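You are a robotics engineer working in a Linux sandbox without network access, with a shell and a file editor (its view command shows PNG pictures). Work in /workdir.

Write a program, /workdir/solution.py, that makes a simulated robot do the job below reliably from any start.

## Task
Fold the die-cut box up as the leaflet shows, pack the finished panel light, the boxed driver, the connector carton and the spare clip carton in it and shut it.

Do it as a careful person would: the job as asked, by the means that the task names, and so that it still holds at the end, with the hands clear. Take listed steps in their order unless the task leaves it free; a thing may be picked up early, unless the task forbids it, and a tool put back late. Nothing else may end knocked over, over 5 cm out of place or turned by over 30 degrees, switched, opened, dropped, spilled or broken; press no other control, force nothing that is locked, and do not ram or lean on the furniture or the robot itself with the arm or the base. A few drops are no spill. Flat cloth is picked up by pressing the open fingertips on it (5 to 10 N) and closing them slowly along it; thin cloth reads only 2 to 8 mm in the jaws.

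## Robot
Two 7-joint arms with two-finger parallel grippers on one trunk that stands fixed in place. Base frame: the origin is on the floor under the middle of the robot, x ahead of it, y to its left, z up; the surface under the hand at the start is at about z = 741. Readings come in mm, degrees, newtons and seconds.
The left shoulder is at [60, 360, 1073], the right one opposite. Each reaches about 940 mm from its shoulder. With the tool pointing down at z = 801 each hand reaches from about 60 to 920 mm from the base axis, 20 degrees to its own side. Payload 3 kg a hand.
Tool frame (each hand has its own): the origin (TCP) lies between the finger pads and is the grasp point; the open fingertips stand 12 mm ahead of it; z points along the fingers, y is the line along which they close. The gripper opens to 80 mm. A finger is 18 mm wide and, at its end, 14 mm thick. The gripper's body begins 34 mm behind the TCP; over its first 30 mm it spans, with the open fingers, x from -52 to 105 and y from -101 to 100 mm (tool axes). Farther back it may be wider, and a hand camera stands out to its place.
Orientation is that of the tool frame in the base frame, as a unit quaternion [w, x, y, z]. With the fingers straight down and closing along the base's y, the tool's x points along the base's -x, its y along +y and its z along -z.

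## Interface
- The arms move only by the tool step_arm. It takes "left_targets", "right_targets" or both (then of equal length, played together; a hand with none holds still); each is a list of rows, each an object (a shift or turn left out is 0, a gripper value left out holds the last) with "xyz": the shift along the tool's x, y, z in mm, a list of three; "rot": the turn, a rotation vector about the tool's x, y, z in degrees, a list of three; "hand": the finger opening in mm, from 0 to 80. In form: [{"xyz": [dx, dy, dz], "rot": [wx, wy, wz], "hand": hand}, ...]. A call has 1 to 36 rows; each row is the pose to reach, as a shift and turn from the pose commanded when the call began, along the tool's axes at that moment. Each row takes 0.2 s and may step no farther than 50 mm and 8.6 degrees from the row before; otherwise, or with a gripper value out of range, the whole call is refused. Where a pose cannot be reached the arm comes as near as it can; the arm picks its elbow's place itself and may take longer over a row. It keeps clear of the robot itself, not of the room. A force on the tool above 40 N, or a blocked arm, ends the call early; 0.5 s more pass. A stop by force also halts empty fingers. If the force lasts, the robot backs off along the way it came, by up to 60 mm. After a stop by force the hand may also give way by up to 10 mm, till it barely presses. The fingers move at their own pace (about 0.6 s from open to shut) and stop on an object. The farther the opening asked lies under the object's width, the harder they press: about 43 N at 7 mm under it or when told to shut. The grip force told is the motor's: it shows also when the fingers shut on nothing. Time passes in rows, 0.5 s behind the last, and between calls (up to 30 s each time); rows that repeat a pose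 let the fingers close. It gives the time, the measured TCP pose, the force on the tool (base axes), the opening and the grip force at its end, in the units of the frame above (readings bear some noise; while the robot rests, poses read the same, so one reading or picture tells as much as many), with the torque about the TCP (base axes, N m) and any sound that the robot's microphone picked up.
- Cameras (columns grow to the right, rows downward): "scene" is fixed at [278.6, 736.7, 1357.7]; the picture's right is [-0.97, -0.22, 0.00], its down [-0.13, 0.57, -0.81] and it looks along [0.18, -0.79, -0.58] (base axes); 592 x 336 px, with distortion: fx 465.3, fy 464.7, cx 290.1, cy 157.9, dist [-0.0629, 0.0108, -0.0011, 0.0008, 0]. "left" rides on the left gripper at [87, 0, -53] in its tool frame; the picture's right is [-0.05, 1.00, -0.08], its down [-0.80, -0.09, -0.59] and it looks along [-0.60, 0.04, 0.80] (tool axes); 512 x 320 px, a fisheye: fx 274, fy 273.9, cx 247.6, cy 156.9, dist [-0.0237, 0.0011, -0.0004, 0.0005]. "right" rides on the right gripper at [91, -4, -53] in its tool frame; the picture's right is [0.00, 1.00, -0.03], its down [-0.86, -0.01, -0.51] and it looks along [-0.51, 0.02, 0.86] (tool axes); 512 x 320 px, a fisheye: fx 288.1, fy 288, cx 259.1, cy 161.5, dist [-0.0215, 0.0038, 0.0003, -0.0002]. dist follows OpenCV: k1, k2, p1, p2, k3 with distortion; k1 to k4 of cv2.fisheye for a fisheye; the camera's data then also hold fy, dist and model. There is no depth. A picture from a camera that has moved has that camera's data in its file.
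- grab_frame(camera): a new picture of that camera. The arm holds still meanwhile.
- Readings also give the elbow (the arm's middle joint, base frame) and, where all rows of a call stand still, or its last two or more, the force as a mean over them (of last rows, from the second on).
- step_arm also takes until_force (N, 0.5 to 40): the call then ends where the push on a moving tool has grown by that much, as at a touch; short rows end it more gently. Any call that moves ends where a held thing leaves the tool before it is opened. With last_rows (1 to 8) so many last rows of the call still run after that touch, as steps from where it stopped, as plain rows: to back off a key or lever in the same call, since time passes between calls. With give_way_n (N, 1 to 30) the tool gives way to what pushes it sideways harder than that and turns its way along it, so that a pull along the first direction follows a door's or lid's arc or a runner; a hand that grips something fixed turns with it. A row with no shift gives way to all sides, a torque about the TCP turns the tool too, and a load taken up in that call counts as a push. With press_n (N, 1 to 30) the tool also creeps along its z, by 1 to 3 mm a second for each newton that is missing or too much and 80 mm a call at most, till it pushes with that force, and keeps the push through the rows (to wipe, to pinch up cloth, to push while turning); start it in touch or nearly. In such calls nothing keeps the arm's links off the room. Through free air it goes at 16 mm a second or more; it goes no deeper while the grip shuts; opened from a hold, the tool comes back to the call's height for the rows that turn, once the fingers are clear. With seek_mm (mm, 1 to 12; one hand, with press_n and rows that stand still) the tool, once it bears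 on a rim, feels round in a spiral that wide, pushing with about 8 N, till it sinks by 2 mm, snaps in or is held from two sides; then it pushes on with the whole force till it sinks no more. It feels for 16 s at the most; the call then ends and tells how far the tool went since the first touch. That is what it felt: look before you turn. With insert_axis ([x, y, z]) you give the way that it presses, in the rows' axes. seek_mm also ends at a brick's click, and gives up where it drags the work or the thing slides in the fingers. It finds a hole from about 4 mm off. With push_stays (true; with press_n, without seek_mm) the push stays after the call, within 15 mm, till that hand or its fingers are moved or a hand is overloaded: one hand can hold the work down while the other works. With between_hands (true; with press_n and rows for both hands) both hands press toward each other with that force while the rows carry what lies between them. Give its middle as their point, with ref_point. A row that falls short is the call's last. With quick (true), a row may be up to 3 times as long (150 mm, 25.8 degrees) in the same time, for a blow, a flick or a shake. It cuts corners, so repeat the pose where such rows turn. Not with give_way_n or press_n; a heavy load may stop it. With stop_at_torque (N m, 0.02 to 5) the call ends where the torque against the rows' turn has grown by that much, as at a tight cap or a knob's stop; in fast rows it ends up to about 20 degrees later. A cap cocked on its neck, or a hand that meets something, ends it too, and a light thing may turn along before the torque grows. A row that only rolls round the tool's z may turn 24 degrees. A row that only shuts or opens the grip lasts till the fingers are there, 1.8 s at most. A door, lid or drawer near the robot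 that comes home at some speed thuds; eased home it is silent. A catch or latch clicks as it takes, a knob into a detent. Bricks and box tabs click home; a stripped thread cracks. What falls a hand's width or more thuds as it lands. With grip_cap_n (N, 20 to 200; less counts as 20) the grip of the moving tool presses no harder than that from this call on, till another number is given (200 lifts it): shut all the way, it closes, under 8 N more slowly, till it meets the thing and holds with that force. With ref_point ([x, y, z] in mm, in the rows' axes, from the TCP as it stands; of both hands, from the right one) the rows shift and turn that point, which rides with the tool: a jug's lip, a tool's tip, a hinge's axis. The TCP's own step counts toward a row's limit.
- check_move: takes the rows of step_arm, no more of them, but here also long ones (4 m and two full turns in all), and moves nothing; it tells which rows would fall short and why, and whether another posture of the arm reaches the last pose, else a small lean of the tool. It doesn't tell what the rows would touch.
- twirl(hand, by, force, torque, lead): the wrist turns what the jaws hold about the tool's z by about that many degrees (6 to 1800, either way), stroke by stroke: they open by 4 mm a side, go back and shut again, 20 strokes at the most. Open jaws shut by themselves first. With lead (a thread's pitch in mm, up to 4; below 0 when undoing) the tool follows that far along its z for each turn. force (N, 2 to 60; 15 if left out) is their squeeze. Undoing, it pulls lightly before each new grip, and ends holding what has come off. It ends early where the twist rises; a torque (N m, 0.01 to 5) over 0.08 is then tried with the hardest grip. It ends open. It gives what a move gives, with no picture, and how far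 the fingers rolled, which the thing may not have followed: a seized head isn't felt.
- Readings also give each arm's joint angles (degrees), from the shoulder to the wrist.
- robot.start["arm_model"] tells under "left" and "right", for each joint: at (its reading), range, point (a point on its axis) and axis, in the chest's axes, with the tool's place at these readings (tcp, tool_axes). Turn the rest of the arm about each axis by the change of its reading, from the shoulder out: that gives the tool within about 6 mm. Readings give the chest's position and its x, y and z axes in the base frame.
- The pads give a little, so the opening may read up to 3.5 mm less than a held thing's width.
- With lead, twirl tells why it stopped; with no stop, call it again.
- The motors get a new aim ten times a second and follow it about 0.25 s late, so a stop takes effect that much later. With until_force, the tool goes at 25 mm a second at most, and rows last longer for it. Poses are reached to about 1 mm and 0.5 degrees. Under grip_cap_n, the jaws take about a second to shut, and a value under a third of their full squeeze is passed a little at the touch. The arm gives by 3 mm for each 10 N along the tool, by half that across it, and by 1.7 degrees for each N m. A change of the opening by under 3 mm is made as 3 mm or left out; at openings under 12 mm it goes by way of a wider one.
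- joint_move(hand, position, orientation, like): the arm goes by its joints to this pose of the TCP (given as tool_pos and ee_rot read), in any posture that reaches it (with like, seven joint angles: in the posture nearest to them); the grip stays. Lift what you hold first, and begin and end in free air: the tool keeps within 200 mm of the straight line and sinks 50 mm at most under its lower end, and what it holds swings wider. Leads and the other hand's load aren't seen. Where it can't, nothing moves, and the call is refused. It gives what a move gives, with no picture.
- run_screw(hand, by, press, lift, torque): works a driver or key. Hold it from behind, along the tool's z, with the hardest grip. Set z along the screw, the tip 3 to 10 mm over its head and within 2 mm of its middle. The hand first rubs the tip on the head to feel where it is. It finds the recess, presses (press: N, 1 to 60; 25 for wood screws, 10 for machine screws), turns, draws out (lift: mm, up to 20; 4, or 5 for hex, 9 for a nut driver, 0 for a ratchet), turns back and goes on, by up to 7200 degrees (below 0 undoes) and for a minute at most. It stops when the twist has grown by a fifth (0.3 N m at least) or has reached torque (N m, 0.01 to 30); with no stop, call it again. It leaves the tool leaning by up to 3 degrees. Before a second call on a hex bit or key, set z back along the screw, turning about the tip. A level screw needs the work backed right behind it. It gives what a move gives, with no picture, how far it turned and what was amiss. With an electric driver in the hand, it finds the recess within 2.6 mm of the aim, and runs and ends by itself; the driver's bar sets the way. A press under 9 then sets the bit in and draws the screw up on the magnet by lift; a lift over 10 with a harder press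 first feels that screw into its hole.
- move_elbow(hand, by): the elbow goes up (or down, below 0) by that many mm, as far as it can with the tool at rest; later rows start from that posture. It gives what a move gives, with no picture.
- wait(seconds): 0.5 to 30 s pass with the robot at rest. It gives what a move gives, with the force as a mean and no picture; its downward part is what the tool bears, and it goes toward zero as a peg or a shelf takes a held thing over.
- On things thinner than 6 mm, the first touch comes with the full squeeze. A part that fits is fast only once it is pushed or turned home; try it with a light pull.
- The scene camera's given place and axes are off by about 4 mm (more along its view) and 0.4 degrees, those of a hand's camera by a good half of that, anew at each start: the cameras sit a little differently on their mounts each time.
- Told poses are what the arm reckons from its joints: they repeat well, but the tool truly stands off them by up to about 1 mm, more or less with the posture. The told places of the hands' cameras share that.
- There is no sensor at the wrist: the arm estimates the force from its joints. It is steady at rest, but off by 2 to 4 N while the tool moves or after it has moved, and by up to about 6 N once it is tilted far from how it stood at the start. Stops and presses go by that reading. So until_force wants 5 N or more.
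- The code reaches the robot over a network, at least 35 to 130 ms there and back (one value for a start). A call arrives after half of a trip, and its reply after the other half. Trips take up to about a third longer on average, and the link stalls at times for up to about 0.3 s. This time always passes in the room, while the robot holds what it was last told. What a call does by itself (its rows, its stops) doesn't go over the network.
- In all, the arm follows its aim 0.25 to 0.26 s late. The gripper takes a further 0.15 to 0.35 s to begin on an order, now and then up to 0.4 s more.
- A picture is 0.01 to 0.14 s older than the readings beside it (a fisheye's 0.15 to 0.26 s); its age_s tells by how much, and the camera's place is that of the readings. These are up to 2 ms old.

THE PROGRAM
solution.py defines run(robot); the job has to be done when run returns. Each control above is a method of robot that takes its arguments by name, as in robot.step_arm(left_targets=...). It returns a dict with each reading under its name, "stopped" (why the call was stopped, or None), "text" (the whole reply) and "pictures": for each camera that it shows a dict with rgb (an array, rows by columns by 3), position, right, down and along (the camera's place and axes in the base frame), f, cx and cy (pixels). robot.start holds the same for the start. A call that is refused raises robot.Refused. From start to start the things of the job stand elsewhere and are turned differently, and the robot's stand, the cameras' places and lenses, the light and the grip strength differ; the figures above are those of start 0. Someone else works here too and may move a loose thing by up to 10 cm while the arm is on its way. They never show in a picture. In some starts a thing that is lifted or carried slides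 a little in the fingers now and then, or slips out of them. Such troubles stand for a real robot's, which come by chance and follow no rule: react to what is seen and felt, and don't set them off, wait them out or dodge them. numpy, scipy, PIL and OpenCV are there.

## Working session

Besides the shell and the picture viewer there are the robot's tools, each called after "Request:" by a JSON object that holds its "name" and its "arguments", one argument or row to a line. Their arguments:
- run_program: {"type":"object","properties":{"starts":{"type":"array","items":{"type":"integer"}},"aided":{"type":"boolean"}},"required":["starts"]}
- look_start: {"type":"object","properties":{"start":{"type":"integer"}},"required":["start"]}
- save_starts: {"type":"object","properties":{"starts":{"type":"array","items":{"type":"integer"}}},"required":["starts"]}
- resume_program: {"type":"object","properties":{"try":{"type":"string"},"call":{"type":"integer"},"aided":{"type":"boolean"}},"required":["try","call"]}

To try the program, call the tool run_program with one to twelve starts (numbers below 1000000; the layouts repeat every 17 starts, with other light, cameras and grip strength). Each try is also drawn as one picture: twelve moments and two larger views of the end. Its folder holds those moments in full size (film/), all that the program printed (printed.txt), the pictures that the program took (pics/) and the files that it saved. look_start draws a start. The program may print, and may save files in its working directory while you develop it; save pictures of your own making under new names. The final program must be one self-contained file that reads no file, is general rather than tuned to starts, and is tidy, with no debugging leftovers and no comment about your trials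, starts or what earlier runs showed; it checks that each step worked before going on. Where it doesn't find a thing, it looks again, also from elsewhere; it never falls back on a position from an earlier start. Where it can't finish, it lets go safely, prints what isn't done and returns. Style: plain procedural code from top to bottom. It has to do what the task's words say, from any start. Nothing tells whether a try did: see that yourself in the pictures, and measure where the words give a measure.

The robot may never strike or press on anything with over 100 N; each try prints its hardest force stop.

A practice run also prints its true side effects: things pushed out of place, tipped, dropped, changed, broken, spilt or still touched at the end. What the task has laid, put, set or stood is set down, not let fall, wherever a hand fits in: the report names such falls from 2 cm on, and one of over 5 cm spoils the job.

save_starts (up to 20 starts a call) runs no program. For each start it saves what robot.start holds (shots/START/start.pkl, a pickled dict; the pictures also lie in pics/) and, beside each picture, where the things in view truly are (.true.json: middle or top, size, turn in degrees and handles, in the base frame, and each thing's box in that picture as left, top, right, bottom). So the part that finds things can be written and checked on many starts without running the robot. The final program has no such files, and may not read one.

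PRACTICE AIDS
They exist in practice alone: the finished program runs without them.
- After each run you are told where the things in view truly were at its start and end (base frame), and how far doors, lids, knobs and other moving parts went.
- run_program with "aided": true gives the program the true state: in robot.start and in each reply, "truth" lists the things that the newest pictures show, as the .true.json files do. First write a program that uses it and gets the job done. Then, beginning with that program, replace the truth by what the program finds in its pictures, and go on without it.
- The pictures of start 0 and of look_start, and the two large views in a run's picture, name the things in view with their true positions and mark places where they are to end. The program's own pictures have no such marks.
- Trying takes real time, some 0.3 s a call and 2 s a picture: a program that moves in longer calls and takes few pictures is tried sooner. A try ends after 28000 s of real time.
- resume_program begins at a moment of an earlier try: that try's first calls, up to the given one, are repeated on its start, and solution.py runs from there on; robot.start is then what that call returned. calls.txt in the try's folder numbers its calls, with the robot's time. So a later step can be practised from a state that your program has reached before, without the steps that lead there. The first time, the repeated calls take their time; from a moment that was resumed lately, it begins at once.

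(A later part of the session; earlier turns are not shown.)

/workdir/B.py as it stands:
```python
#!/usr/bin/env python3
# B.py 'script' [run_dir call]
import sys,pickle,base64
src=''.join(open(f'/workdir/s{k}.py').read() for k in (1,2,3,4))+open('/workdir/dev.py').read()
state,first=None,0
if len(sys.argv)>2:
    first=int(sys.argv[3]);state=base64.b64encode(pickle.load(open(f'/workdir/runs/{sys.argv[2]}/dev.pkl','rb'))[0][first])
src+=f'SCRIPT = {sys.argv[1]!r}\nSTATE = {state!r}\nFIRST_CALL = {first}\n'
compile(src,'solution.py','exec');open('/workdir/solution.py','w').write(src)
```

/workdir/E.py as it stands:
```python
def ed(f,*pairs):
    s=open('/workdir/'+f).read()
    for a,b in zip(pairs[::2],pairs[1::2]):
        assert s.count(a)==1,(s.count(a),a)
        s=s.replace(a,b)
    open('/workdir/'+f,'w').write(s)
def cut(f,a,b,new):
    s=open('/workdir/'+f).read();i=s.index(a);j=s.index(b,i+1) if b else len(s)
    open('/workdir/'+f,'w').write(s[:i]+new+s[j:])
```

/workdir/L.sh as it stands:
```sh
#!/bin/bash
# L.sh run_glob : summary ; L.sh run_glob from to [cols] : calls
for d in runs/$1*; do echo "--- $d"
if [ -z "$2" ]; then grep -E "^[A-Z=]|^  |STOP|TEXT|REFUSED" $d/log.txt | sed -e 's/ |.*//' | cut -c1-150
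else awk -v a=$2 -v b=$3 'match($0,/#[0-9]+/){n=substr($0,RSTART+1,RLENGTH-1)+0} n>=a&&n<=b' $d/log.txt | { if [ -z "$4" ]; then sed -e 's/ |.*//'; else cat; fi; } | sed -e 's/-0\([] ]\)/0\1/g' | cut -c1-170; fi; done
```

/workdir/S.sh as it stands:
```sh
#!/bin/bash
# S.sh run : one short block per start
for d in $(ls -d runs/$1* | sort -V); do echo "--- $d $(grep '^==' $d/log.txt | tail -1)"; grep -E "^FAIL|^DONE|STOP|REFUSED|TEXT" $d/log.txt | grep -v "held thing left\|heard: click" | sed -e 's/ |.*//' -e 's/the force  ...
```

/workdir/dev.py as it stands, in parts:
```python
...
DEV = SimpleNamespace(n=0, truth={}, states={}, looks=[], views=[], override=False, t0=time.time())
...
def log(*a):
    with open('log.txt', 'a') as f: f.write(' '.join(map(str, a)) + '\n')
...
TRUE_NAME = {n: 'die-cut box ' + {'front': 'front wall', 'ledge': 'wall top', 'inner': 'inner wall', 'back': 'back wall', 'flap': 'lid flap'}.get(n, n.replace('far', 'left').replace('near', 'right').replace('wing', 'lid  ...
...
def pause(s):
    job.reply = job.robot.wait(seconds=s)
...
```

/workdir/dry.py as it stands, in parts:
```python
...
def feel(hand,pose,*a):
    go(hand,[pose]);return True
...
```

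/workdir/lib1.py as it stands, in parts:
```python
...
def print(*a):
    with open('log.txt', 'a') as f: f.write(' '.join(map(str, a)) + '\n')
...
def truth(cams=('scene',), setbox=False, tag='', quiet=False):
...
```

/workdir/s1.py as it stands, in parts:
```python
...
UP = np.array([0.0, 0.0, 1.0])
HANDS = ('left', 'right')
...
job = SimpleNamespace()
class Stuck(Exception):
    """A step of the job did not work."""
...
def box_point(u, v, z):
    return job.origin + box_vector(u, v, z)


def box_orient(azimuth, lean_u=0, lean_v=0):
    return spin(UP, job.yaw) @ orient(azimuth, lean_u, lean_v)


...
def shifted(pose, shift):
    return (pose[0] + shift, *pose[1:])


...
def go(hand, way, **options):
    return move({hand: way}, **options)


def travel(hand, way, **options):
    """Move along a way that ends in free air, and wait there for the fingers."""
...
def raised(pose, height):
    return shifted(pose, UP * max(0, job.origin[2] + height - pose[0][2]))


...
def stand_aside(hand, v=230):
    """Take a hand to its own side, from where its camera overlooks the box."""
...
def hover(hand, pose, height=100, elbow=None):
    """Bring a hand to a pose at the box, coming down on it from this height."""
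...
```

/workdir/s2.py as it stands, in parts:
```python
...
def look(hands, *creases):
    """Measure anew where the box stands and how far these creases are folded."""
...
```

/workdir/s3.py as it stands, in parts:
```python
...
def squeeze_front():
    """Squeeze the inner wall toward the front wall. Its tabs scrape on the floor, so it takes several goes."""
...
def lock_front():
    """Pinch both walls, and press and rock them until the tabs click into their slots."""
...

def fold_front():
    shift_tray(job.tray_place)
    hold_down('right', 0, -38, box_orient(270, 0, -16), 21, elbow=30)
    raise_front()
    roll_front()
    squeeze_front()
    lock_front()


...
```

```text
truly, at the start (base frame, mm): die-cut box middle [607.0, 23.0, 748.0], turned 169.0 degrees; finished panel light middle [624.0, 336.0, 835.0], turned 0.0 degrees; die-cut box inside top [606.0, 21.0, 750.0], turned 169.0 degrees; boxed driver middle [572.0, -496.0, 758.0], turned -91.0 degrees; connector carton middle [840.0, -404.0, 757.0], turned 8.0 degrees; spare clip carton middle [561.0, -387.0, 757.0], turned 99.0 degrees; spring clip middle [551.0, 330.0, 835.0], turned to -0.0 degrees (shut 0.0, open 140.0); die-cut box lid flap middle [540.0, -329.0, 748.0], turned to 0.0 degrees (shut 90.0, open 0.0); die-cut box right front ear middle [486.0, 171.0, 748.0], turned to 0.0 degrees (shut 90.0, open 0.0); die-cut box lid middle [562.0, -216.0, 748.0], turned to 0.0 degrees (shut 90.0, open 0.0); die-cut box right side middle [463.0, 50.0, 748.0], turned to 0.0 degrees (shut 90.0, open 0.0); die-cut box right lid wing middle [427.0, -194.0, 748.0], turned to 0.0 degrees (shut 90.0, open 0.0); die-cut box front wall middle [630.0, 145.0, 748.0], turned to -0.0 degrees (shut 90.0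, open 0.0); die-cut box wall top middle [635.0, 175.0, 748.0], turned to -0.0 degrees (shut 90.0, open 0.0); die-cut box inner wall middle [641.0, 203.0, 748.0], turned to -0.0 degrees (shut 90.0, open 0.0); spring clip middle [696.0, 330.0, 835.0], turned to -0.0 degrees (shut 0.0, open 140.0)
truly, at the end (base frame, mm): die-cut box wall top middle [567.0, 103.0, 802.0], turned to 79.4 degrees (shut 90.0, open 0.0); die-cut box front wall middle [567.0, 106.0, 775.0], turned to 89.6 degrees (shut 90.0, open 0.0); die-cut box back wall middle [570.0, -91.0, 775.0], turned to 87.7 degrees (shut 90.0, open 0.0); die-cut box inner wall middle [567.0, 99.0, 776.0], turned to 99.7 degrees (shut 90.0, open 0.0); die-cut box lid flap middle [567.0, 94.0, 777.0], turned to 86.9 degrees (shut 90.0, open 0.0); die-cut box lid middle [568.0, 1.0, 800.0], turned to 92.9 degrees (shut 90.0, open 0.0); die-cut box left side middle [688.0, 10.0, 775.0], turned to 89.3 degrees (shut 90.0, open 0.0); die-cut box right side middle [449.0, 6.0, 775.0], turned to 90.2 degrees (shut 90.0, open 0.0); box leaflet middle [958.0, -111.0, 879.0], turned -101.0 degrees
truly, parts that move: spring clip turns from 0 (shut) to 140 (open) degrees: -0 at the start, -0 to -0 on the way, -0 at the end; die-cut box lid flap turns from 90 (shut) to 0 (open) degrees: 0 at the start, -1.1 to 101.6 on the way, 86.9 at the end; die-cut box right front ear turns from 90 (shut) to 0 (open) degrees: 0 at the start, -20.6 to 171.8 on the way, 89.6 at the end; die-cut box lid turns from 90 (shut) to 0 (open) degrees: 0 at the start, -1.8 to 92.9 on the way, 92.9 at the end; die-cut box right side turns from 90 (shut) to 0 (open) degrees: 0 at the start, 0 to 144.3 on the way, 90.2 at the end; die-cut box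 right lid wing turns from 90 (shut) to 0 (open) degrees: 0 at the start, -1.1 to 166.2 on the way, 89.1 at the end; die-cut box front wall turns from 90 (shut) to 0 (open) degrees: -0 at the start, -0 to 90.8 on the way, 89.6 at the end; die-cut box wall top turns from 90 (shut) to 0 (open) degrees: -0 at the start, -0 to 97.4 on the way, 79.4 at the end

start 78: the program ran to its end; ended at 1332 s after 676 calls; force stops 1, the hardest at 40 N; side effects: none; picture: runs/094_start78/film.png
truly, at the start (base frame, mm): die-cut box middle [535.0, 10.0, 744.0], turned -172.0 degrees; finished panel light middle [569.0, 374.0, 830.0], turned 2.0 degrees; die-cut box inside top [535.0, 8.0, 745.0], turned -172.0 degrees; boxed driver middle [778.0, -315.0, 753.0], turned 7.0 degrees; connector carton middle [528.0, -412.0, 752.0], turned 38.0 degrees; spare clip carton middle [664.0, -393.0, 752.0], turned 48.0 degrees; die-cut box lid flap middle [582.0, -345.0, 744.0], turned to 0.0 degrees (shut 90.0, open 0.0); die-cut box lid middle [567.0, -231.0, 744.0], turned to 0.0 degrees (shut 90.0, open 0.0); die-cut box right lid wing middle [433.0, -253.0, 744.0], turned to 0.0 degrees (shut 90.0, open 0.0); spring clip middle [497.0, 366.0, 830.0], turned to -0.0 degrees (shut 0.0, open 140.0); die-cut box wall top middle [515.0, 163.0, 744.0], turned to -0.0 degrees (shut 90.0, open 0.0); die-cut box front wall middle [519.0, 133.0, 744.0], turned to -0.0 degrees (shut 90.0, open 0.0); die-cut box inner wall middle [511.0, 192.0, 744.0], turned to -0.0 degrees (shut 90.0, open 0.0); die-cut box right front ear middle [374.0, 113.0, 744.0], turned to -0.0 degrees (shut 90.0, open 0.0); spring clip middle [642.0, 372.0, 830.0], turned to -0.0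 degrees (shut 0.0, open 140.0); die-cut box left lid wing middle [702.0, -217.0, 744.0], turned to 0.0 degrees (shut 90.0, open 0.0)
truly, at the end (base frame, mm): die-cut box middle [526.0, 15.0, 744.0], turned -178.0 degrees; die-cut box wall top middle [522.0, 109.0, 797.0], turned to 79.8 degrees (shut 90.0, open 0.0); die-cut box back wall middle [529.0, -84.0, 770.0], turned to 88.3 degrees (shut 90.0, open 0.0); die-cut box front wall middle [522.0, 112.0, 770.0], turned to 89.6 degrees (shut 90.0, open 0.0); die-cut box inner wall middle [522.0, 105.0, 772.0], turned to 99.3 degrees (shut 90.0, open 0.0); die-cut box lid flap middle [522.0, 101.0, 774.0], turned to 88.1 degrees (shut 90.0, open 0.0); die-cut box lid middle [526.0, 8.0, 796.0], turned to 91.8 degrees (shut 90.0, open 0.0); die-cut box left side middle [645.0, 19.0, 770.0], turned to 89.3 degrees (shut 90.0, open 0.0); die-cut box right lid wing middle [410.0, 7.0, 775.0], turned to 88.1 degrees (shut 90.0, open 0.0); die-cut box right side middle [406.0, 10.0, 770.0], turned to 89.9 degrees (shut 90.0, open 0.0); box leaflet middle [922.0, -31.0, 875.0], turned -85.0 degrees
truly, parts that move: die-cut box lid flap turns from 90 (shut) to 0 (open) degrees: 0 at the start, -1.1 to 106.2 on the way, 88.1 at the end; die-cut box lid turns from 90 (shut) to 0 (open) degrees: 0 at the start, -1.6 to 91.8 on the way, 91.8 at the end; die-cut box right lid wing turns from 90 (shut) to 0 (open) degrees: 0 at the start, 0 to 164.6 on the way, 88.1 at the end; spring clip turns from 0 (shut) to 140 (open) degrees: -0 at the start, -0 to -0 on the way, -0 at the end; die-cut box wall top turns from 90 (shut) to 0 (open) degrees: -0 at the start, -0 to 97.3 on the way, 79.8 at the end; die-cut box front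 wall turns from 90 (shut) to 0 (open) degrees: -0 at the start, -0 to 90.9 on the way, 89.6 at the end; die-cut box inner wall turns from 90 (shut) to 0 (open) degrees: -0 at the start, -9.2 to 110.2 on the way, 99.3 at the end; die-cut box right front ear turns from 90 (shut) to 0 (open) degrees: -0 at the start, -19.1 to 169.6 on the way, 89.6 at the end

start 79: the program ran to its end; ended at 1359 s after 674 calls; force stops 1, the hardest at 40 N; side effects: none; picture: runs/094_start79/film.png
truly, at the start (base frame, mm): die-cut box middle [569.0, 15.0, 745.0], turned 142.0 degrees; finished panel light middle [577.0, 302.0, 832.0], turned -6.0 degrees; die-cut box inside top [568.0, 13.0, 746.0], turned 142.0 degrees; boxed driver middle [638.0, -348.0, 754.0], turned -177.0 degrees; connector carton middle [360.0, -449.0, 753.0], turned -175.0 degrees; spare clip carton middle [456.0, -406.0, 753.0], turned -8.0 degrees; die-cut box left lid wing middle [524.0, -264.0, 745.0], turned to 0.0 degrees (shut 90.0, open 0.0); die-cut box lid middle [419.0, -177.0, 745.0], turned to 0.0 degrees (shut 90.0, open 0.0); spring clip middle [649.0, 289.0, 832.0], turned to -0.0 degrees (shut 0.0, open 140.0); die-cut box lid flap middle [348.0, -267.0, 745.0], turned to 0.0 degrees (shut 90.0, open 0.0); spring clip middle [505.0, 305.0, 832.0], turned to -0.0 degrees (shut 0.0, open 140.0); die-cut box left back ear middle [608.0, -173.0, 745.0], turned to 0.0 degrees (shut 90.0, open 0.0); die-cut box back wall middle [492.0, -83.0, 745.0], turned to -0.0 degrees (shut 90.0, open 0.0); die-cut box front wall middle [646.0, 112.0, 745.0], turned to -0.0 degrees (shut 90.0, open 0.0); die-cut box wall top middle [664.0, 136.0, 745.0], turned to -0.0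 degrees (shut 90.0, open 0.0); die-cut box right front ear middle [530.0, 202.0, 745.0], turned to 0.0 degrees (shut 90.0, open 0.0)
truly, at the end (base frame, mm): die-cut box wall top middle [506.0, 104.0, 798.0], turned to 82.4 degrees (shut 90.0, open 0.0); die-cut box front wall middle [506.0, 107.0, 772.0], turned to 89.5 degrees (shut 90.0, open 0.0); die-cut box back wall middle [504.0, -89.0, 772.0], turned to 87.6 degrees (shut 90.0, open 0.0); die-cut box lid flap middle [506.0, 96.0, 777.0], turned to 87.7 degrees (shut 90.0, open 0.0); die-cut box inner wall middle [506.0, 100.0, 773.0], turned to 96.7 degrees (shut 90.0, open 0.0); die-cut box lid middle [505.0, 2.0, 799.0], turned to 92.0 degrees (shut 90.0, open 0.0); die-cut box left side middle [625.0, 8.0, 772.0], turned to 89.2 degrees (shut 90.0, open 0.0); die-cut box right lid wing middle [390.0, 8.0, 778.0], turned to 89.5 degrees (shut 90.0, open 0.0); die-cut box right side middle [385.0, 11.0, 772.0], turned to 89.9 degrees (shut 90.0, open 0.0); box leaflet middle [877.0, -215.0, 876.0], turned -97.0 degrees
truly, parts that move: die-cut box left lid wing turns from 90 (shut) to 0 (open) degrees: 0 at the start, 0 to 167.4 on the way, 89.2 at the end; die-cut box lid turns from 90 (shut) to 0 (open) degrees: 0 at the start, -1.8 to 92 on the way, 92 at the end; spring clip turns from 0 (shut) to 140 (open) degrees: -0 at the start, -0 to -0 on the way, -0 at the end; die-cut box lid flap turns from 90 (shut) to 0 (open) degrees: 0 at the start, -0.9 to 101.2 on the way, 87.7 at the end; spring clip turns from 0 (shut) to 140 (open) degrees: -0 at the start, -0 to -0 on the way, -0 at the end; die-cut box left back ear turns from 90 (shut) to 0 (open) degrees: 0 at the start, -26.7 to 168.4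 on the way, 89.6 at the end; die-cut box back wall turns from 90 (shut) to 0 (open) degrees: -0 at the start, -0.1 to 90.5 on the way, 87.6 at the end; die-cut box front wall turns from 90 (shut) to 0 (open) degrees: -0 at the start, -0 to 90.8 on the way, 89.5 at the end

start 81: the program ran to its end; ended at 1327 s after 674 calls; force stops 2, the hardest at 40 N; side effects: none; picture: runs/094_start81/film.png
truly, at the start (base frame, mm): die-cut box middle [561.0, 4.0, 734.0], turned -178.0 degrees; finished panel light middle [555.0, 278.0, 821.0], turned 2.0 degrees; die-cut box inside top [561.0, 2.0, 736.0], turned -178.0 degrees; boxed driver middle [723.0, -574.0, 744.0], turned -124.0 degrees; connector carton middle [515.0, -452.0, 743.0], turned -122.0 degrees; spare clip carton middle [748.0, -425.0, 743.0], turned -171.0 degrees; spring clip middle [628.0, 275.0, 821.0], turned to -0.0 degrees (shut 0.0, open 140.0); spring clip middle [483.0, 270.0, 821.0], turned to -0.0 degrees (shut 0.0, open 140.0); die-cut box front wall middle [557.0, 128.0, 734.0], turned to -0.0 degrees (shut 90.0, open 0.0); die-cut box wall top middle [556.0, 158.0, 734.0], turned to -0.0 degrees (shut 90.0, open 0.0); die-cut box inner wall middle [556.0, 188.0, 734.0], turned to -0.0 degrees (shut 90.0, open 0.0); die-cut box lid flap middle [572.0, -354.0, 734.0], turned to 0.0 degrees (shut 90.0, open 0.0); die-cut box lid middle [569.0, -239.0, 734.0], turned to 0.0 degrees (shut 90.0, open 0.0); die-cut box left front ear middle [703.0, 132.0, 734.0], turned to -0.0 degrees (shut 90.0, open 0.0); die-cut box right front ear middle [411.0, 123.0, 734.0], turned to -0.0 degrees (shut 90.0, open 0.0); die-cut box right lid wing middle [433.0, -247.0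, 734.0], turned to 0.0 degrees (shut 90.0, open 0.0)
truly, at the end (base frame, mm): die-cut box wall top middle [509.0, 86.0, 788.0], turned to 82.3 degrees (shut 90.0, open 0.0); die-cut box front wall middle [509.0, 89.0, 761.0], turned to 89.5 degrees (shut 90.0, open 0.0); die-cut box back wall middle [509.0, -107.0, 761.0], turned to 87.6 degrees (shut 90.0, open 0.0); die-cut box inner wall middle [509.0, 82.0, 762.0], turned to 96.8 degrees (shut 90.0, open 0.0); die-cut box lid flap middle [509.0, 77.0, 765.0], turned to 87.3 degrees (shut 90.0, open 0.0); die-cut box lid middle [509.0, -16.0, 787.0], turned to 92.4 degrees (shut 90.0, open 0.0); die-cut box left side middle [629.0, -8.0, 761.0], turned to 89.3 degrees (shut 90.0, open 0.0); die-cut box right lid wing middle [394.0, -13.0, 766.0], turned to 88.9 degrees (shut 90.0, open 0.0); die-cut box right side middle [389.0, -9.0, 761.0], turned to 90.1 degrees (shut 90.0, open 0.0); box leaflet middle [872.0, -170.0, 865.0], turned -92.0 degrees
truly, parts that move: spring clip turns from 0 (shut) to 140 (open) degrees: -0 at the start, -0 to -0 on the way, -0 at the end; spring clip turns from 0 (shut) to 140 (open) degrees: -0 at the start, -0 to -0 on the way, -0 at the end; die-cut box front wall turns from 90 (shut) to 0 (open) degrees: -0 at the start, -0 to 91.4 on the way, 89.5 at the end; die-cut box wall top turns from 90 (shut) to 0 (open) degrees: -0 at the start, -0 to 97.9 on the way, 82.3 at the end; die-cut box inner wall turns from 90 (shut) to 0 (open) degrees: -0 at the start, -8.9 to 109.8 on the way, 96.8 at the end; die-cut box lid flap turns from 90 (shut) to 0 (open) degrees: 0 at the start, -1 to 101.1 on the way, 87.3 at the end; die-cut box lid turns from 90 (shut) to 0 (open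) degrees: 0 at the start, -1.6 to 92.4 on the way, 92.4 at the end; die-cut box left front ear turns from 90 (shut) to 0 (open) degrees: -0 at the start, -21.6 to 168.2 on the way, 89.6 at the end

start 83: the program ran to its end; ended at 1359 s after 669 calls; force stops 1, the hardest at 40 N; side effects: none; picture: runs/094_start83/film.png
truly, at the start (base frame, mm): die-cut box middle [572.0, -99.0, 735.0], turned -179.0 degrees; finished panel light middle [630.0, 195.0, 822.0], turned -3.0 degrees; die-cut box inside top [572.0, -101.0, 736.0], turned -179.0 degrees; boxed driver middle [501.0, -583.0, 744.0], turned -101.0 degrees; connector carton middle [890.0, -531.0, 743.0], turned -8.0 degrees; spare clip carton middle [730.0, -548.0, 743.0], turned 178.0 degrees; spring clip middle [557.0, 193.0, 821.0], turned to -0.0 degrees (shut 0.0, open 140.0); die-cut box right front ear middle [423.0, 22.0, 735.0], turned to 0.0 degrees (shut 90.0, open 0.0); die-cut box wall top middle [569.0, 55.0, 735.0], turned to -0.0 degrees (shut 90.0, open 0.0); die-cut box front wall middle [569.0, 25.0, 735.0], turned to -0.0 degrees (shut 90.0, open 0.0); die-cut box inner wall middle [568.0, 84.0, 735.0], turned to -0.0 degrees (shut 90.0, open 0.0); die-cut box right lid wing middle [440.0, -349.0, 735.0], turned to 0.0 degrees (shut 90.0, open 0.0); die-cut box right side middle [426.0, -102.0, 735.0], turned to 0.0 degrees (shut 90.0, open 0.0); die-cut box lid flap middle [578.0, -457.0, 735.0], turned to 0.0 degrees (shut 90.0, open 0.0); spring clip middle [702.0, 186.0, 821.0], turned to -0.0 degrees (shut 0.0, open 140.0); die-cut box lid middle [576.0, -343.0, 735.0], turned to 0.0 degrees (shut 90.0, open 0.0)
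truly, at the end (base frame, mm): die-cut box middle [550.0, -101.0, 735.0], turned -179.0 degrees; die-cut box wall top middle [549.0, -7.0, 788.0], turned to 79.4 degrees (shut 90.0, open 0.0); die-cut box front wall middle [549.0, -4.0, 761.0], turned to 89.6 degrees (shut 90.0, open 0.0); die-cut box back wall middle [551.0, -200.0, 761.0], turned to 87.6 degrees (shut 90.0, open 0.0); die-cut box inner wall middle [550.0, -11.0, 763.0], turned to 99.7 degrees (shut 90.0, open 0.0); die-cut box lid flap middle [550.0, -15.0, 764.0], turned to 87.0 degrees (shut 90.0, open 0.0); die-cut box lid middle [550.0, -108.0, 787.0], turned to 92.7 degrees (shut 90.0, open 0.0); die-cut box left side middle [670.0, -100.0, 761.0], turned to 89.3 degrees (shut 90.0, open 0.0); die-cut box right lid wing middle [435.0, -106.0, 766.0], turned to 89.8 degrees (shut 90.0, open 0.0); die-cut box right side middle [431.0, -102.0, 761.0], turned to 89.9 degrees (shut 90.0, open 0.0); box leaflet middle [964.0, -143.0, 866.0], turned -87.0 degrees
truly, parts that move: spring clip turns from 0 (shut) to 140 (open) degrees: -0 at the start, -0 to -0 on the way, -0 at the end; die-cut box right front ear turns from 90 (shut) to 0 (open) degrees: 0 at the start, -21.9 to 168.8 on the way, 89.6 at the end; die-cut box wall top turns from 90 (shut) to 0 (open) degrees: -0 at the start, -0 to 96.9 on the way, 79.4 at the end; die-cut box front wall turns from 90 (shut) to 0 (open) degrees: -0 at the start, -0 to 91 on the way, 89.6 at the end; die-cut box inner wall turns from 90 (shut) to 0 (open) degrees: -0 at the start, -8.5 to 109.7 on the way, 99.7 at the end; die-cut box right lid wing turns from 90 (shut) to 0 (open) degrees: 0 at the start, -1.2 to 167 on the way, 89.8 at the end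; die-cut box right side turns from 90 (shut) to 0 (open) degrees: 0 at the start, -0.2 to 144.8 on the way, 89.9 at the end; die-cut box lid flap turns from 90 (shut) to 0 (open) degrees: 0 at the start, -1.1 to 101.9 on the way, 87 at the end

start 84: the program ran to its end; ended at 1294 s after 654 calls; force stops 1, the hardest at 40 N; side effects: none; picture: runs/094_start84/film.png
truly, at the start (base frame, mm): die-cut box middle [643.0, -86.0, 734.0], turned 162.0 degrees; finished panel light middle [682.0, 248.0, 821.0], turned -5.0 degrees; die-cut box inside top [643.0, -87.0, 735.0], turned 162.0 degrees; boxed driver middle [741.0, -622.0, 743.0], turned 58.0 degrees; connector carton middle [748.0, -483.0, 742.0], turned 112.0 degrees; spare clip carton middle [567.0, -576.0, 742.0], turned 108.0 degrees; die-cut box right front ear middle [543.0, 77.0, 734.0], turned to 0.0 degrees (shut 90.0, open 0.0); die-cut box right side middle [505.0, -40.0, 734.0], turned to 0.0 degrees (shut 90.0, open 0.0); spring clip middle [610.0, 249.0, 820.0], turned to -0.0 degrees (shut 0.0, open 140.0); die-cut box right lid wing middle [438.0, -278.0, 734.0], turned to 0.0 degrees (shut 90.0, open 0.0); die-cut box right back ear middle [466.0, -158.0, 734.0], turned to 0.0 degrees (shut 90.0, open 0.0); die-cut box front wall middle [682.0, 33.0, 734.0], turned to -0.0 degrees (shut 90.0, open 0.0); die-cut box wall top middle [691.0, 61.0, 734.0], turned to -0.0 degrees (shut 90.0, open 0.0); die-cut box lid flap middle [532.0, -426.0, 734.0], turned to 0.0 degrees (shut 90.0, open 0.0); die-cut box inner wall middle [700.0, 89.0, 734.0], turned to -0.0 degrees (shut 90.0, open 0.0); die-cut box lid middle [568.0, -317.0, 734.0], turned to 0.0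 degrees (shut 90.0, open 0.0)
truly, at the end (base frame, mm): die-cut box wall top middle [589.0, 59.0, 787.0], turned to 85.8 degrees (shut 90.0, open 0.0); die-cut box front wall middle [589.0, 62.0, 760.0], turned to 89.5 degrees (shut 90.0, open 0.0); die-cut box lid flap middle [589.0, 50.0, 766.0], turned to 87.7 degrees (shut 90.0, open 0.0); die-cut box back wall middle [594.0, -135.0, 760.0], turned to 87.6 degrees (shut 90.0, open 0.0); die-cut box inner wall middle [589.0, 55.0, 761.0], turned to 93.5 degrees (shut 90.0, open 0.0); die-cut box lid middle [591.0, -43.0, 787.0], turned to 92.0 degrees (shut 90.0, open 0.0); die-cut box left side middle [711.0, -33.0, 760.0], turned to 89.2 degrees (shut 90.0, open 0.0); die-cut box right lid wing middle [476.0, -42.0, 767.0], turned to 89.0 degrees (shut 90.0, open 0.0); die-cut box right side middle [472.0, -39.0, 760.0], turned to 89.9 degrees (shut 90.0, open 0.0); box leaflet middle [998.0, -121.0, 865.0], turned -97.0 degrees
truly, parts that move: die-cut box right front ear turns from 90 (shut) to 0 (open) degrees: 0 at the start, -19.7 to 169.2 on the way, 89.6 at the end; die-cut box right side turns from 90 (shut) to 0 (open) degrees: 0 at the start, -0.1 to 144 on the way, 89.9 at the end; spring clip turns from 0 (shut) to 140 (open) degrees: -0 at the start, -0 to -0 on the way, -0 at the end; die-cut box right lid wing turns from 90 (shut) to 0 (open) degrees: 0 at the start, -0.4 to 166.4 on the way, 89 at the end; die-cut box right back ear turns from 90 (shut) to 0 (open) degrees: 0 at the start, -19.6 to 171.8 on the way, 89.5 at the end; die-cut box front wall turns from 90 (shut) to 0 (open) degrees: -0 at the start, -0 to 91.2 on the way, 89.5 at the end; die-cut box wall top turns from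 90 (shut) to 0 (open) degrees: -0 at the start, -0 to 97.9 on the way, 85.8 at the end; die-cut box lid flap turns from 90 (shut) to 0 (open) degrees: 0 at the start, -1.1 to 102.5 on the way, 87.7 at the end
```

```bash
cd /workdir && ./S.sh 094 4
```

```text
--- runs/094_start69 == #655 tuck_flap 114 t=1301 real=1871
 #322 lift_edge l [0.4 175.3 32.8] e[0 25 -29] F[-1 -1 1] w59.8/0.0 o[-1 0 1] STOP in row 12 (right hand):  44 N 
DONE
--- runs/094_start70 == #620 tuck_flap 114 t=1258 real=1797
 #374 lift_edge l [-100.8 -260.5 53.2] e[35 -2 -1] F[0 1 1] w52.8/2.1 o[-0 -1 7] STOP in row 3 (left hand):  51 N 
DONE
--- runs/094_start71 == #614 tuck_flap 114 t=1238 real=1759
DONE
--- runs/094_start72 == #655 tuck_flap 114 t=1344 real=1895
DONE
--- runs/094_start73 == #644 tuck_flap 114 t=1283 real=1791
 #183 lift_edge r [138.8 -10.5 16.8] e[7 -1 2] F[1 -0 2] w60.3/0.1 o[3 -4 6] STOP in row 3 (left hand):  40 N 
DONE
--- runs/094_start75 == #637 tuck_flap 114 t=1325 real=1853
 #166 lift_edge r [141.2 -11.8 15.2] e[5 -2 1] F[1 -1 0] w60.0/0.3 o[-2 2 3] STOP in row 3 (left hand):  40 N 
 #527 slide_lam l [23.9 -48.1 50.8] e[-2 4 -3] F[-0 2 0] w0.0/0.0 o[-1 -2 -0] STOP in row 18 (left hand):  40 N 
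DONE
--- runs/094_start76 == #624 tuck_flap 114 t=1313 real=1838
DONE
--- runs/094_start78 == #648 tuck_flap 114 t=1300 real=1867
 #314 lift_edge l [0.7 177.4 20.7] e[1 28 -41] F[-2 -1 2] w60.1/0.0 o[2 -0 2] STOP in row 6 (right hand):  40 N 
DONE
--- runs/094_start79 == #646 tuck_flap 114 t=1327 real=1841
 #184 lift_edge r [140.2 -11.5 14.7] e[5 -1 1] F[-0 1 0] w60.5/0.3 o[-4 -1 5] STOP in row 2 (left hand):  40 N 
DONE
--- runs/094_start81 == #646 tuck_flap 114 t=1296 real=1860
 #149 lift_edge r [138.7 -11.8 15.7] e[5 -2 2] F[1 -0 -2] w60.3/1.2 o[-1 -1 4] STOP in row 2 (left hand):  40 N 
 #163 lift_edge r [142.8 -10.6 15.2] e[7 -1 1] F[2 -2 -3] w60.3/0.8 o[-0 0 2] STOP in row 3 (left hand):  40 N 
DONE
--- runs/094_start83 == #639 tuck_flap 114 t=1324 real=1835
 #174 lift_edge r [141.7 -11.3 15.1] e[6 -1 1] F[1 2 1] w59.8/0.7 o[0 -4 4] STOP in row 3 (left hand):  40 N 
DONE
--- runs/094_start84 == #626 tuck_flap 114 t=1261 real=1792
 #160 lift_edge r [141.4 -12.3 14.9] e[5 -2 1] F[-0 -0 -1] w60.1/0.8 o[-1 2 6] STOP in row 3 (left hand):  40 N 
DONE
```

```bash
cd /workdir && ./L.sh 094_start70 364 384 x | cut -c1-210 | sed -e 's/the force on the tool passed its limit at//' -e 's/(the read[^|]*//'; grep -E "#374 " runs/094_start70/log.txt | sed -e 's/.*|//'
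```

```text
--- runs/094_start70
 #364 hold_down r [46.0 -295.8 16.7] e[0 0 -3] F[-4 -4 22] w0.0/16.7 o[1 -1 1]  | -15 28 29 144 12 21 -170
 #365 hover l [-135.0 -262.9 89.7] e[-1 -1 0] F[-1 0 1] w60.0/0.0 o[-4 -4 22]  | 51 25 16 127 -18 29 -18
 #366 hover l [-133.6 -261.7 22.3] e[1 0 0] F[0 -1 3] w60.0/0.0 o[-4 -3 22]  | 55 34 10 125 -22 21 -15
 #367 lift_edge l [-134.5 -262.0 13.4] e[0 0 4] F[1 0 3] w60.0/0.0 o[-4 -4 22] touch | 56 35 9 124 -23 21 -14
 #368 lift_edge l [-130.2 -262.1 13.8] e[-6 0 1] F[-13 2 6] w61.8/4.4 o[0 -2 22]  | 54 36 10 123 -22 22 -16
 #369 lift_edge l [-127.9 -262.5 13.5] e[-8 0 1] F[-17 3 8] w62.4/5.1 o[5 -3 20]  | 54 36 10 123 -22 22 -17
 #370 lift_edge l [-125.3 -262.8 13.9] e[-9 -1 1] F[-22 2 9] w62.7/5.7 o[11 -2 18]  | 54 36 11 122 -22 23 -17
 #371 lift_edge l [-122.4 -262.6 13.8] e[-10 -1 1] F[-24 4 10] w63.3/6.4 o[13 -5 19]  | 53 36 11 122 -22 23 -18
 #372 lift_edge l [-120.5 -262.6 13.7] e[-12 -1 1] F[-26 5 10] w63.3/6.7 o[14 -3 18]  | 53 36 11 122 -22 23 -18
 #373 lift_edge l [-99.5 -261.6 49.7] e[-7 0 6] F[-21 12 22] w65.1/10.5 o[14 -3 18]  | 48 33 14 121 -18 28 -24
 #374 lift_edge l [-100.8 -260.5 53.2] e[35 -2 -1] F[0 1 1] w52.8/2.1 o[0 -1 7] STOP in row 3 (left hand):  51 N 
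 #375 lift_edge l [-133.6 -261.6 48.2] e[1 0 1] F[1 0 1] w59.1/0.0 o[0 0 6]  | 54 30 12 126 -22 24 -15
 #376 overlook l [-126.2 -248.8 165.6] e[-1 0 1] F[1 -1 2] w80.1/0.2 o[0 -1 7]  | 52 11 13 136 14 22 44
LOOK #378 l 0.90 [466 87 739 -9.9] err[0.9 -0.6 -0.4 -0.2] fs=89 fbe=89 ns=90 nw=40(38) nfe=90 nbe=88 
 #379 hover r [45.1 -295.5 45.2] e[-1 0 -2] F[-3 1 1] w0.0/16.2 o[1 0 1]  | -18 23 32 144 13 26 -171
 #380 hover r [46.0 -296.4 46.7] e[0 0 0] F[-1 2 0] w0.0/16.8 o[1 0 1]  | -18 23 32 144 13 27 -171
 #381 touch_car r [46.2 -295.6 30.7] e[0 0 0] F[-1 1 1] w0.0/16.5 o[1 0 1]  | -17 26 30 143 11 24 -170
 #382 touch_car r [46.1 -295.5 19.2] e[0 1 12] F[-3 3 3] w0.0/17.0 o[1 0 1] touch | -16 28 29 143 10 22 -169
 #383 hold_down r [46.3 -295.6 16.7] e[0 0 -2] F[-4 -4 22] w0.0/16.3 o[1 0 1]  | -16 28 29 143 9 22 -169
 #384 overfold l [-164.4 -249.1 90.1] e[0 0 0] F[0 -1 2] w0.0/11.3 o[-4 -3 22]  | 54 21 14 138 15 10 43
 44 32 18 125 -16 21 -26
```

```bash
cd /workdir; cat lk.py; python3 lk.py 094 | cut -c1-200
```

```text
import glob,re,sys
for pat in sys.argv[1:]:
  for d in sorted(glob.glob('runs/'+pat+'*')):
    t=open(d+'/log.txt').read()
    if 'lock_front' not in t: continue
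    rows=re.findall(r'#\d+ lock_fron l \[(\S+) (\S+) (\S+)\] e\[.*?\] F\[\S+ \S+ (\S+)\] w(\S+)/(\S+)',t)
    z=re.findall(r'LOOK.*err\[\S+ \S+ (\S+) ',t[:t.index('lock_front')])
    cl=[r for r in rows if float(r[5])>10]
    ck=re.findall(r'#(\d+) TEXT heard: (.*click.*)',t); n=re.findall(r'#(\d+) lock_fron',t)
    free=re.findall(r' l .* w0.0/(\S+)',t)
    print(d[5:].replace('start',''),'dz',z[-1] if z else '', 'g',free[2] if len(free)>2 else '',' '.join(f'{float(r[4]):.0f}@{float(r[2]):.0f}/{r[3]}' for r in cl),[c[1].count('click') for c in ck])
094_69 dz -0.4 g 28.8 9@30/1 9@30/1 11@29/14 9@24/-1 9@24/0 11@23/20 [2]
094_70 dz -0.4 g 16.0 9@30/1 9@30/1 10@29/14 9@25/1 9@25/1 11@24/18 [2]
094_71 dz -0.2 g 21.5 9@30/1 9@30/0 10@29/14 [2]
094_72 dz -0.2 g 33.0 9@30/-2 9@30/-2 10@29/14 9@24/2 9@24/2 10@23/19 [2]
094_73 dz 0.4 g 22.3 9@30/0 9@30/-0 11@29/14 [2]
094_75 dz -0.6 g 28.7 9@29/-2 9@29/-1 10@28/14 [2]
094_76 dz -0.5 g 24.5 9@30/-2 9@30/-2 11@29/14 [2]
094_78 dz -0.3 g 29.5 9@30/1 9@30/1 10@29/15 9@24/0 9@25/0 10@24/17 [2]
094_79 dz 0.0 g 32.6 9@30/4 9@30/1 11@29/14 9@24/1 9@24/1 11@23/19 [2]
094_81 dz -0.2 g 25.0 9@29/-0 9@29/-0 11@29/13 9@24/1 9@24/1 11@23/18 [2]
094_83 dz 0.4 g 25.1 9@30/-0 9@30/-0 11@29/14 [2]
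094_84 dz 0.1 g 29.2 9@30/0 9@30/0 10@30/13 9@23/3 9@23/0 11@22/21 [2]
```

```bash
cd /workdir && grep "^== #35" runs/086_start42/log.txt; grep -h LOOK runs/089*/log.txt | cut -c1-150; cat > /tmp/sc.txt <<'EOF'
squeeze_front(); lock_front()
def pk(t):
    for c in ('scene','right'): job.robot.grab_frame(camera=c)
    log('PEEK',t,[DEV.truth.get(TRUE_NAME[n],{}).get('now') for n in ('front','ledge','inner')])
pk('locked')
for N in (10,18,26):
    hover('left',(box_point(0,86,75),box_orient(90),0),110)
    feel('left',(box_point(0,86,69),box_orient(90)),4,1)
    go('left',[job.aim['left']]*12,press_n=N,push_stays=True); pk(f'pressed {N}')
    travel('left',[raised(job.aim['left'],100)],step=10); pk('off')
pause(20); pk('later')
EOF
./B.py "$(cat /tmp/sc.txt)" 086_start42 358
```

```text
== #358 lock_front t=703 real=925
LOOK #382 lr 0.74 [552 -8 732 -5.7] err[1.3 -0.5 0.1 0.1] fro=90 led=79 inn=100 ffe=90 fbe=88 
LOOK #385 end [552 -8 732 -5.7] err[1.3 -0.5 0.1 0.1] fro=90 led=79 inn=100 ffe=90 fbe=88 
```

Request:
{"name": "resume_program", "arguments": {
  "try": "086_start42",
  "call": 358,
  "aided": true
}}

```text
start 42: the program ran to its end; ended at 794 s after 56 calls; force stops 0; side effects: none; picture: runs/095_start42/film.png
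truly, at the start (base frame, mm): die-cut box middle [607.0, 23.0, 734.0], turned 169.0 degrees; finished panel light middle [624.0, 336.0, 821.0], turned 0.0 degrees; die-cut box inside top [606.0, 21.0, 735.0], turned 169.0 degrees; boxed driver middle [572.0, -496.0, 743.0], turned -91.0 degrees; connector carton middle [840.0, -404.0, 742.0], turned 8.0 degrees; spare clip carton middle [561.0, -387.0, 742.0], turned 99.0 degrees; die-cut box right lid wing middle [427.0, -194.0, 734.0], turned to 0.0 degrees (shut 90.0, open 0.0); die-cut box lid middle [562.0, -216.0, 734.0], turned to 0.0 degrees (shut 90.0, open 0.0); die-cut box lid flap middle [540.0, -329.0, 734.0], turned to 0.0 degrees (shut 90.0, open 0.0); die-cut box right back ear middle [440.0, -71.0, 734.0], turned to 0.0 degrees (shut 90.0, open 0.0); die-cut box back wall middle [584.0, -99.0, 734.0], turned to -0.0 degrees (shut 90.0, open 0.0); die-cut box right side middle [463.0, 50.0, 734.0], turned to 0.0 degrees (shut 90.0, open 0.0); die-cut box right front ear middle [486.0, 171.0, 734.0], turned to 0.0 degrees (shut 90.0, open 0.0); die-cut box left lid wing middle [695.0, -245.0, 734.0], turned to 0.0 degrees (shut 90.0, open 0.0); spring clip middle [551.0, 330.0, 820.0], turned to -0.0 degrees (shut 0.0, open 140.0); die-cut box front wall middle [630.0, 145.0, 734.0], turned to -0.0 degrees (shut 90.0, open 0.0)
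truly, at the end (base frame, mm): die-cut box middle [553.0, -9.0, 734.0], turned 174.0 degrees; finished panel light middle [624.0, 336.0, 821.0], turned 0.0 degrees; die-cut box inside top [553.0, -10.0, 735.0], turned 174.0 degrees; connector carton middle [787.0, -424.0, 742.0], turned 8.0 degrees; spare clip carton middle [688.0, -484.0, 742.0], turned 99.0 degrees; die-cut box wall top middle [563.0, 85.0, 787.0], turned to 89.3 degrees (shut 90.0, open 0.0); die-cut box inner wall middle [562.0, 82.0, 761.0], turned to 89.9 degrees (shut 90.0, open 0.0); die-cut box front wall middle [563.0, 89.0, 760.0], turned to 89.5 degrees (shut 90.0, open 0.0); die-cut box left side middle [672.0, -21.0, 760.0], turned to 89.2 degrees (shut 90.0, open 0.0); die-cut box right side middle [434.0, 4.0, 760.0], turned to 89.2 degrees (shut 90.0, open 0.0); die-cut box right back ear middle [453.0, -93.0, 761.0], turned to 89.9 degrees (shut 90.0, open 0.0); die-cut box left back ear middle [633.0, -113.0, 761.0], turned to 88.1 degrees (shut 90.0, open 0.0); die-cut box back wall middle [540.0, -132.0, 734.0], turned to -0.0 degrees (shut 90.0, open 0.0); die-cut box lid middle [528.0, -251.0, 734.0], turned to 0.0 degrees (shut 90.0, open 0.0); spring clip middle [551.0, 330.0, 820.0], turned to -0.0 degrees (shut 0.0, open 140.0); die-cut box left lid wing middle [663.0, -268.0, 734.0], turned to 0.1 degrees (shut 90.0, open 0.0)
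truly, parts that move: die-cut box right lid wing turns from 90 (shut) to 0 (open) degrees: 0 at the start, 0 to 0.1 on the way, 0 at the end; die-cut box lid turns from 90 (shut) to 0 (open) degrees: 0 at the start, 0 to 0.2 on the way, 0 at the end; die-cut box lid flap turns from 90 (shut) to 0 (open) degrees: 0 at the start, 0 to 0 on the way, 0 at the end; die-cut box right back ear turns from 90 (shut) to 0 (open) degrees: 0 at the start, -20.9 to 170.3 on the way, 89.9 at the end; die-cut box back wall turns from 90 (shut) to 0 (open) degrees: -0 at the start, -0.2 to 0.3 on the way, -0 at the end; die-cut box right side turns from 90 (shut) to 0 (open) degrees: 0 at the start, 0 to 144.4 on the way, 89.2 at the end; die-cut box right front ear turns from 90 (shut) to 0 (open) degrees: 0 at the start, -20.9 to 172 on the way, 89.6 at the end; die-cut box left lid wing turns from 90 (shut) to 0 (open) degrees: 0 at the start, 0 to 0.1 on the way, 0.1 at the end
```

```bash
cd /workdir && ./L.sh 095 360 460 | grep -v "squeeze\|stand_asi\|hover" | cut -c1-130
```

```text
--- runs/095_start42
== #363 lock_front t=714 real=805
 #364 lock_fron l [0.4 93.7 29.8] e[0 -1 0] F[0 -1 0] w29.9/0.2 o[1 0 2] 
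 #365 lock_fron l [0.4 93.7 29.8] e[0 -1 0] F[-1 0 0] w9.2/19.8 o[1 0 2] 
 #366 lock_fron l [0.4 93.7 29.8] e[0 -1 0] F[-1 0 0] w9.2/20.1 o[1 0 2] 
 #367 lock_fron l [0.7 93.5 29.0] e[1 -1 -1] F[-6 2 16] w10.6/20.1 o[2 0 2] 
 #368 lock_fron l [-0.5 95.4 24.2] e[0 1 -6] F[1 1 -1] w29.5/0.1 o[2 1 2] 
 #369 lock_fron l [-0.5 95.3 24.4] e[0 1 -6] F[1 1 -1] w9.5/20.5 o[2 1 2] 
 #370 lock_fron l [-0.5 95.3 24.4] e[0 1 -6] F[1 1 -1] w9.5/19.9 o[2 1 2] 
 #371 lock_fron l [0.0 94.8 23.1] e[0 0 -7] F[-5 1 18] w10.8/19.7 o[2 1 2] 
 #371 TEXT heard: click, click
 #372 lock_fron l [-0.4 93.4 107.6] e[0 -1 -7] F[0 1 -2] w40.3/0.1 o[2 0 3] 
LOOK #379 lr 0.75 [554 -8 732 -5.7] err[0.9 -0.3 0.1 0.3] fro=90 led=80 inn=99 ffe=90 fbe=88 
PEEK locked [89.6, 79.9, 99.2]
 #384 <module> l [-0.3 86.4 69.8] e[0 0 5] F[2 0 1] w0.0/16.6 o[3 0 3] touch
 #385 <module> l [-0.3 86.0 69.4] e[0 0 0] F[-1 2 10] w0.0/15.8 o[3 0 3] 
PEEK pressed 10 [89.9, 80.0, 99.1]
 #388 <module> l [-0.7 86.4 95.5] e[0 0 -5] F[0 0 -1] w0.0/16.3 o[3 0 3] 
PEEK off [89.5, 80.1, 99.0]
 #393 <module> l [0.3 86.1 69.6] e[0 0 5] F[0 0 1] w0.0/16.0 o[2 0 2] touch
 #394 <module> l [0.5 84.7 68.6] e[0 -1 -1] F[-6 1 20] w0.0/15.4 o[2 0 2] 
PEEK pressed 18 [90.5, 85.1, 94.1]
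 #397 <module> l [0.9 85.1 91.4] e[0 0 -9] F[2 1 -3] w0.0/15.7 o[2 0 2] 
PEEK off [89.5, 85.3, 93.9]
 #402 <module> l [0.4 86.5 69.1] e[0 1 4] F[1 1 -1] w0.0/15.4 o[2 1 2] touch
 #403 <module> l [0.3 85.4 68.1] e[0 -1 -1] F[-9 5 27] w0.0/15.7 o[2 1 2] 
PEEK pressed 26 [90.5, 89.3, 90.0]
 #406 <module> l [-0.6 86.8 87.1] e[-1 1 -13] F[2 1 -2] w0.0/16.3 o[3 1 2] 
PEEK off [89.5, 89.3, 89.9]
PEEK later [89.5, 89.3, 89.9]
DONE
LOOK #414 end [554 -8 732 -5.7] err[0.9 0.2 0.1 0.3] fro=90 led=89 inn=90 fs=89 fbe=88 ns=89 nbe=90 
  end finished  [35 350 89] yaw 6 tilt 92
  end boxed dri [64 -526 11] yaw -92 tilt 0
  end connector [273 -390 10] yaw 14 tilt 0
  end spare cli [181 -460 10] yaw 105 tilt 0
```

```bash
cd /workdir && python3 - <<'EOF'
from E import *
ed('s3.py','''def fold_front():
''','''def square_front():
    """Press the top of the locked wall down so that it lies level."""
    top = box_point(0, 86, 69), box_orient(90), 0
    hover('left', shifted(top, 7 * UP), 110)
    if not feel('left', top, 4, 1):
        raise Stuck("the front wall's top was not felt")
    go('left', [job.aim['left']] * 16, press_n=25)
    travel('left', [raised(job.aim['left'], 115)], step=10)
    stand_aside('left')
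    look(HANDS)


def fold_front():
''','''    lock_front()
''','''    lock_front()
    square_front()
''')
EOF
cat s1.py s2.py s3.py s4.py > solution.py && python3 -m pyflakes solution.py 2>&1 | head; python3 -c "
import ast,re
s=open('solution.py').read();t=ast.parse(s)
names=[n.name for n in t.body if isinstance(n,ast.FunctionDef)]+[x.id for n in t.body if isinstance(n,ast.Assign) for x in ast.walk(n.targets[0]) if isinstance(x,ast.Name)]
print([n for n in names if len(re.findall(r'\b'+n+r'\b',s))<2], len(s.splitlines()), max(map(len,s.splitlines())))
"; grep -n -B3 -- "# ------" solution.py | cut -c1-60 | head -12; cp solution.py final_v1.py
```

```text
python3.13: No module named pyflakes
['run'] 1632 136
26-    """A step of the job did not work."""
27-
28-
29:# -------------------------------------------------------
--
83-    return pose[0], pose[1], width
84-
85-
86:# -------------------------------------------------------
--
294-        job.aim[hand] = tool_pose(hand)
295-        hold_down(hand, u, v, rotation, newtons, 30)
```

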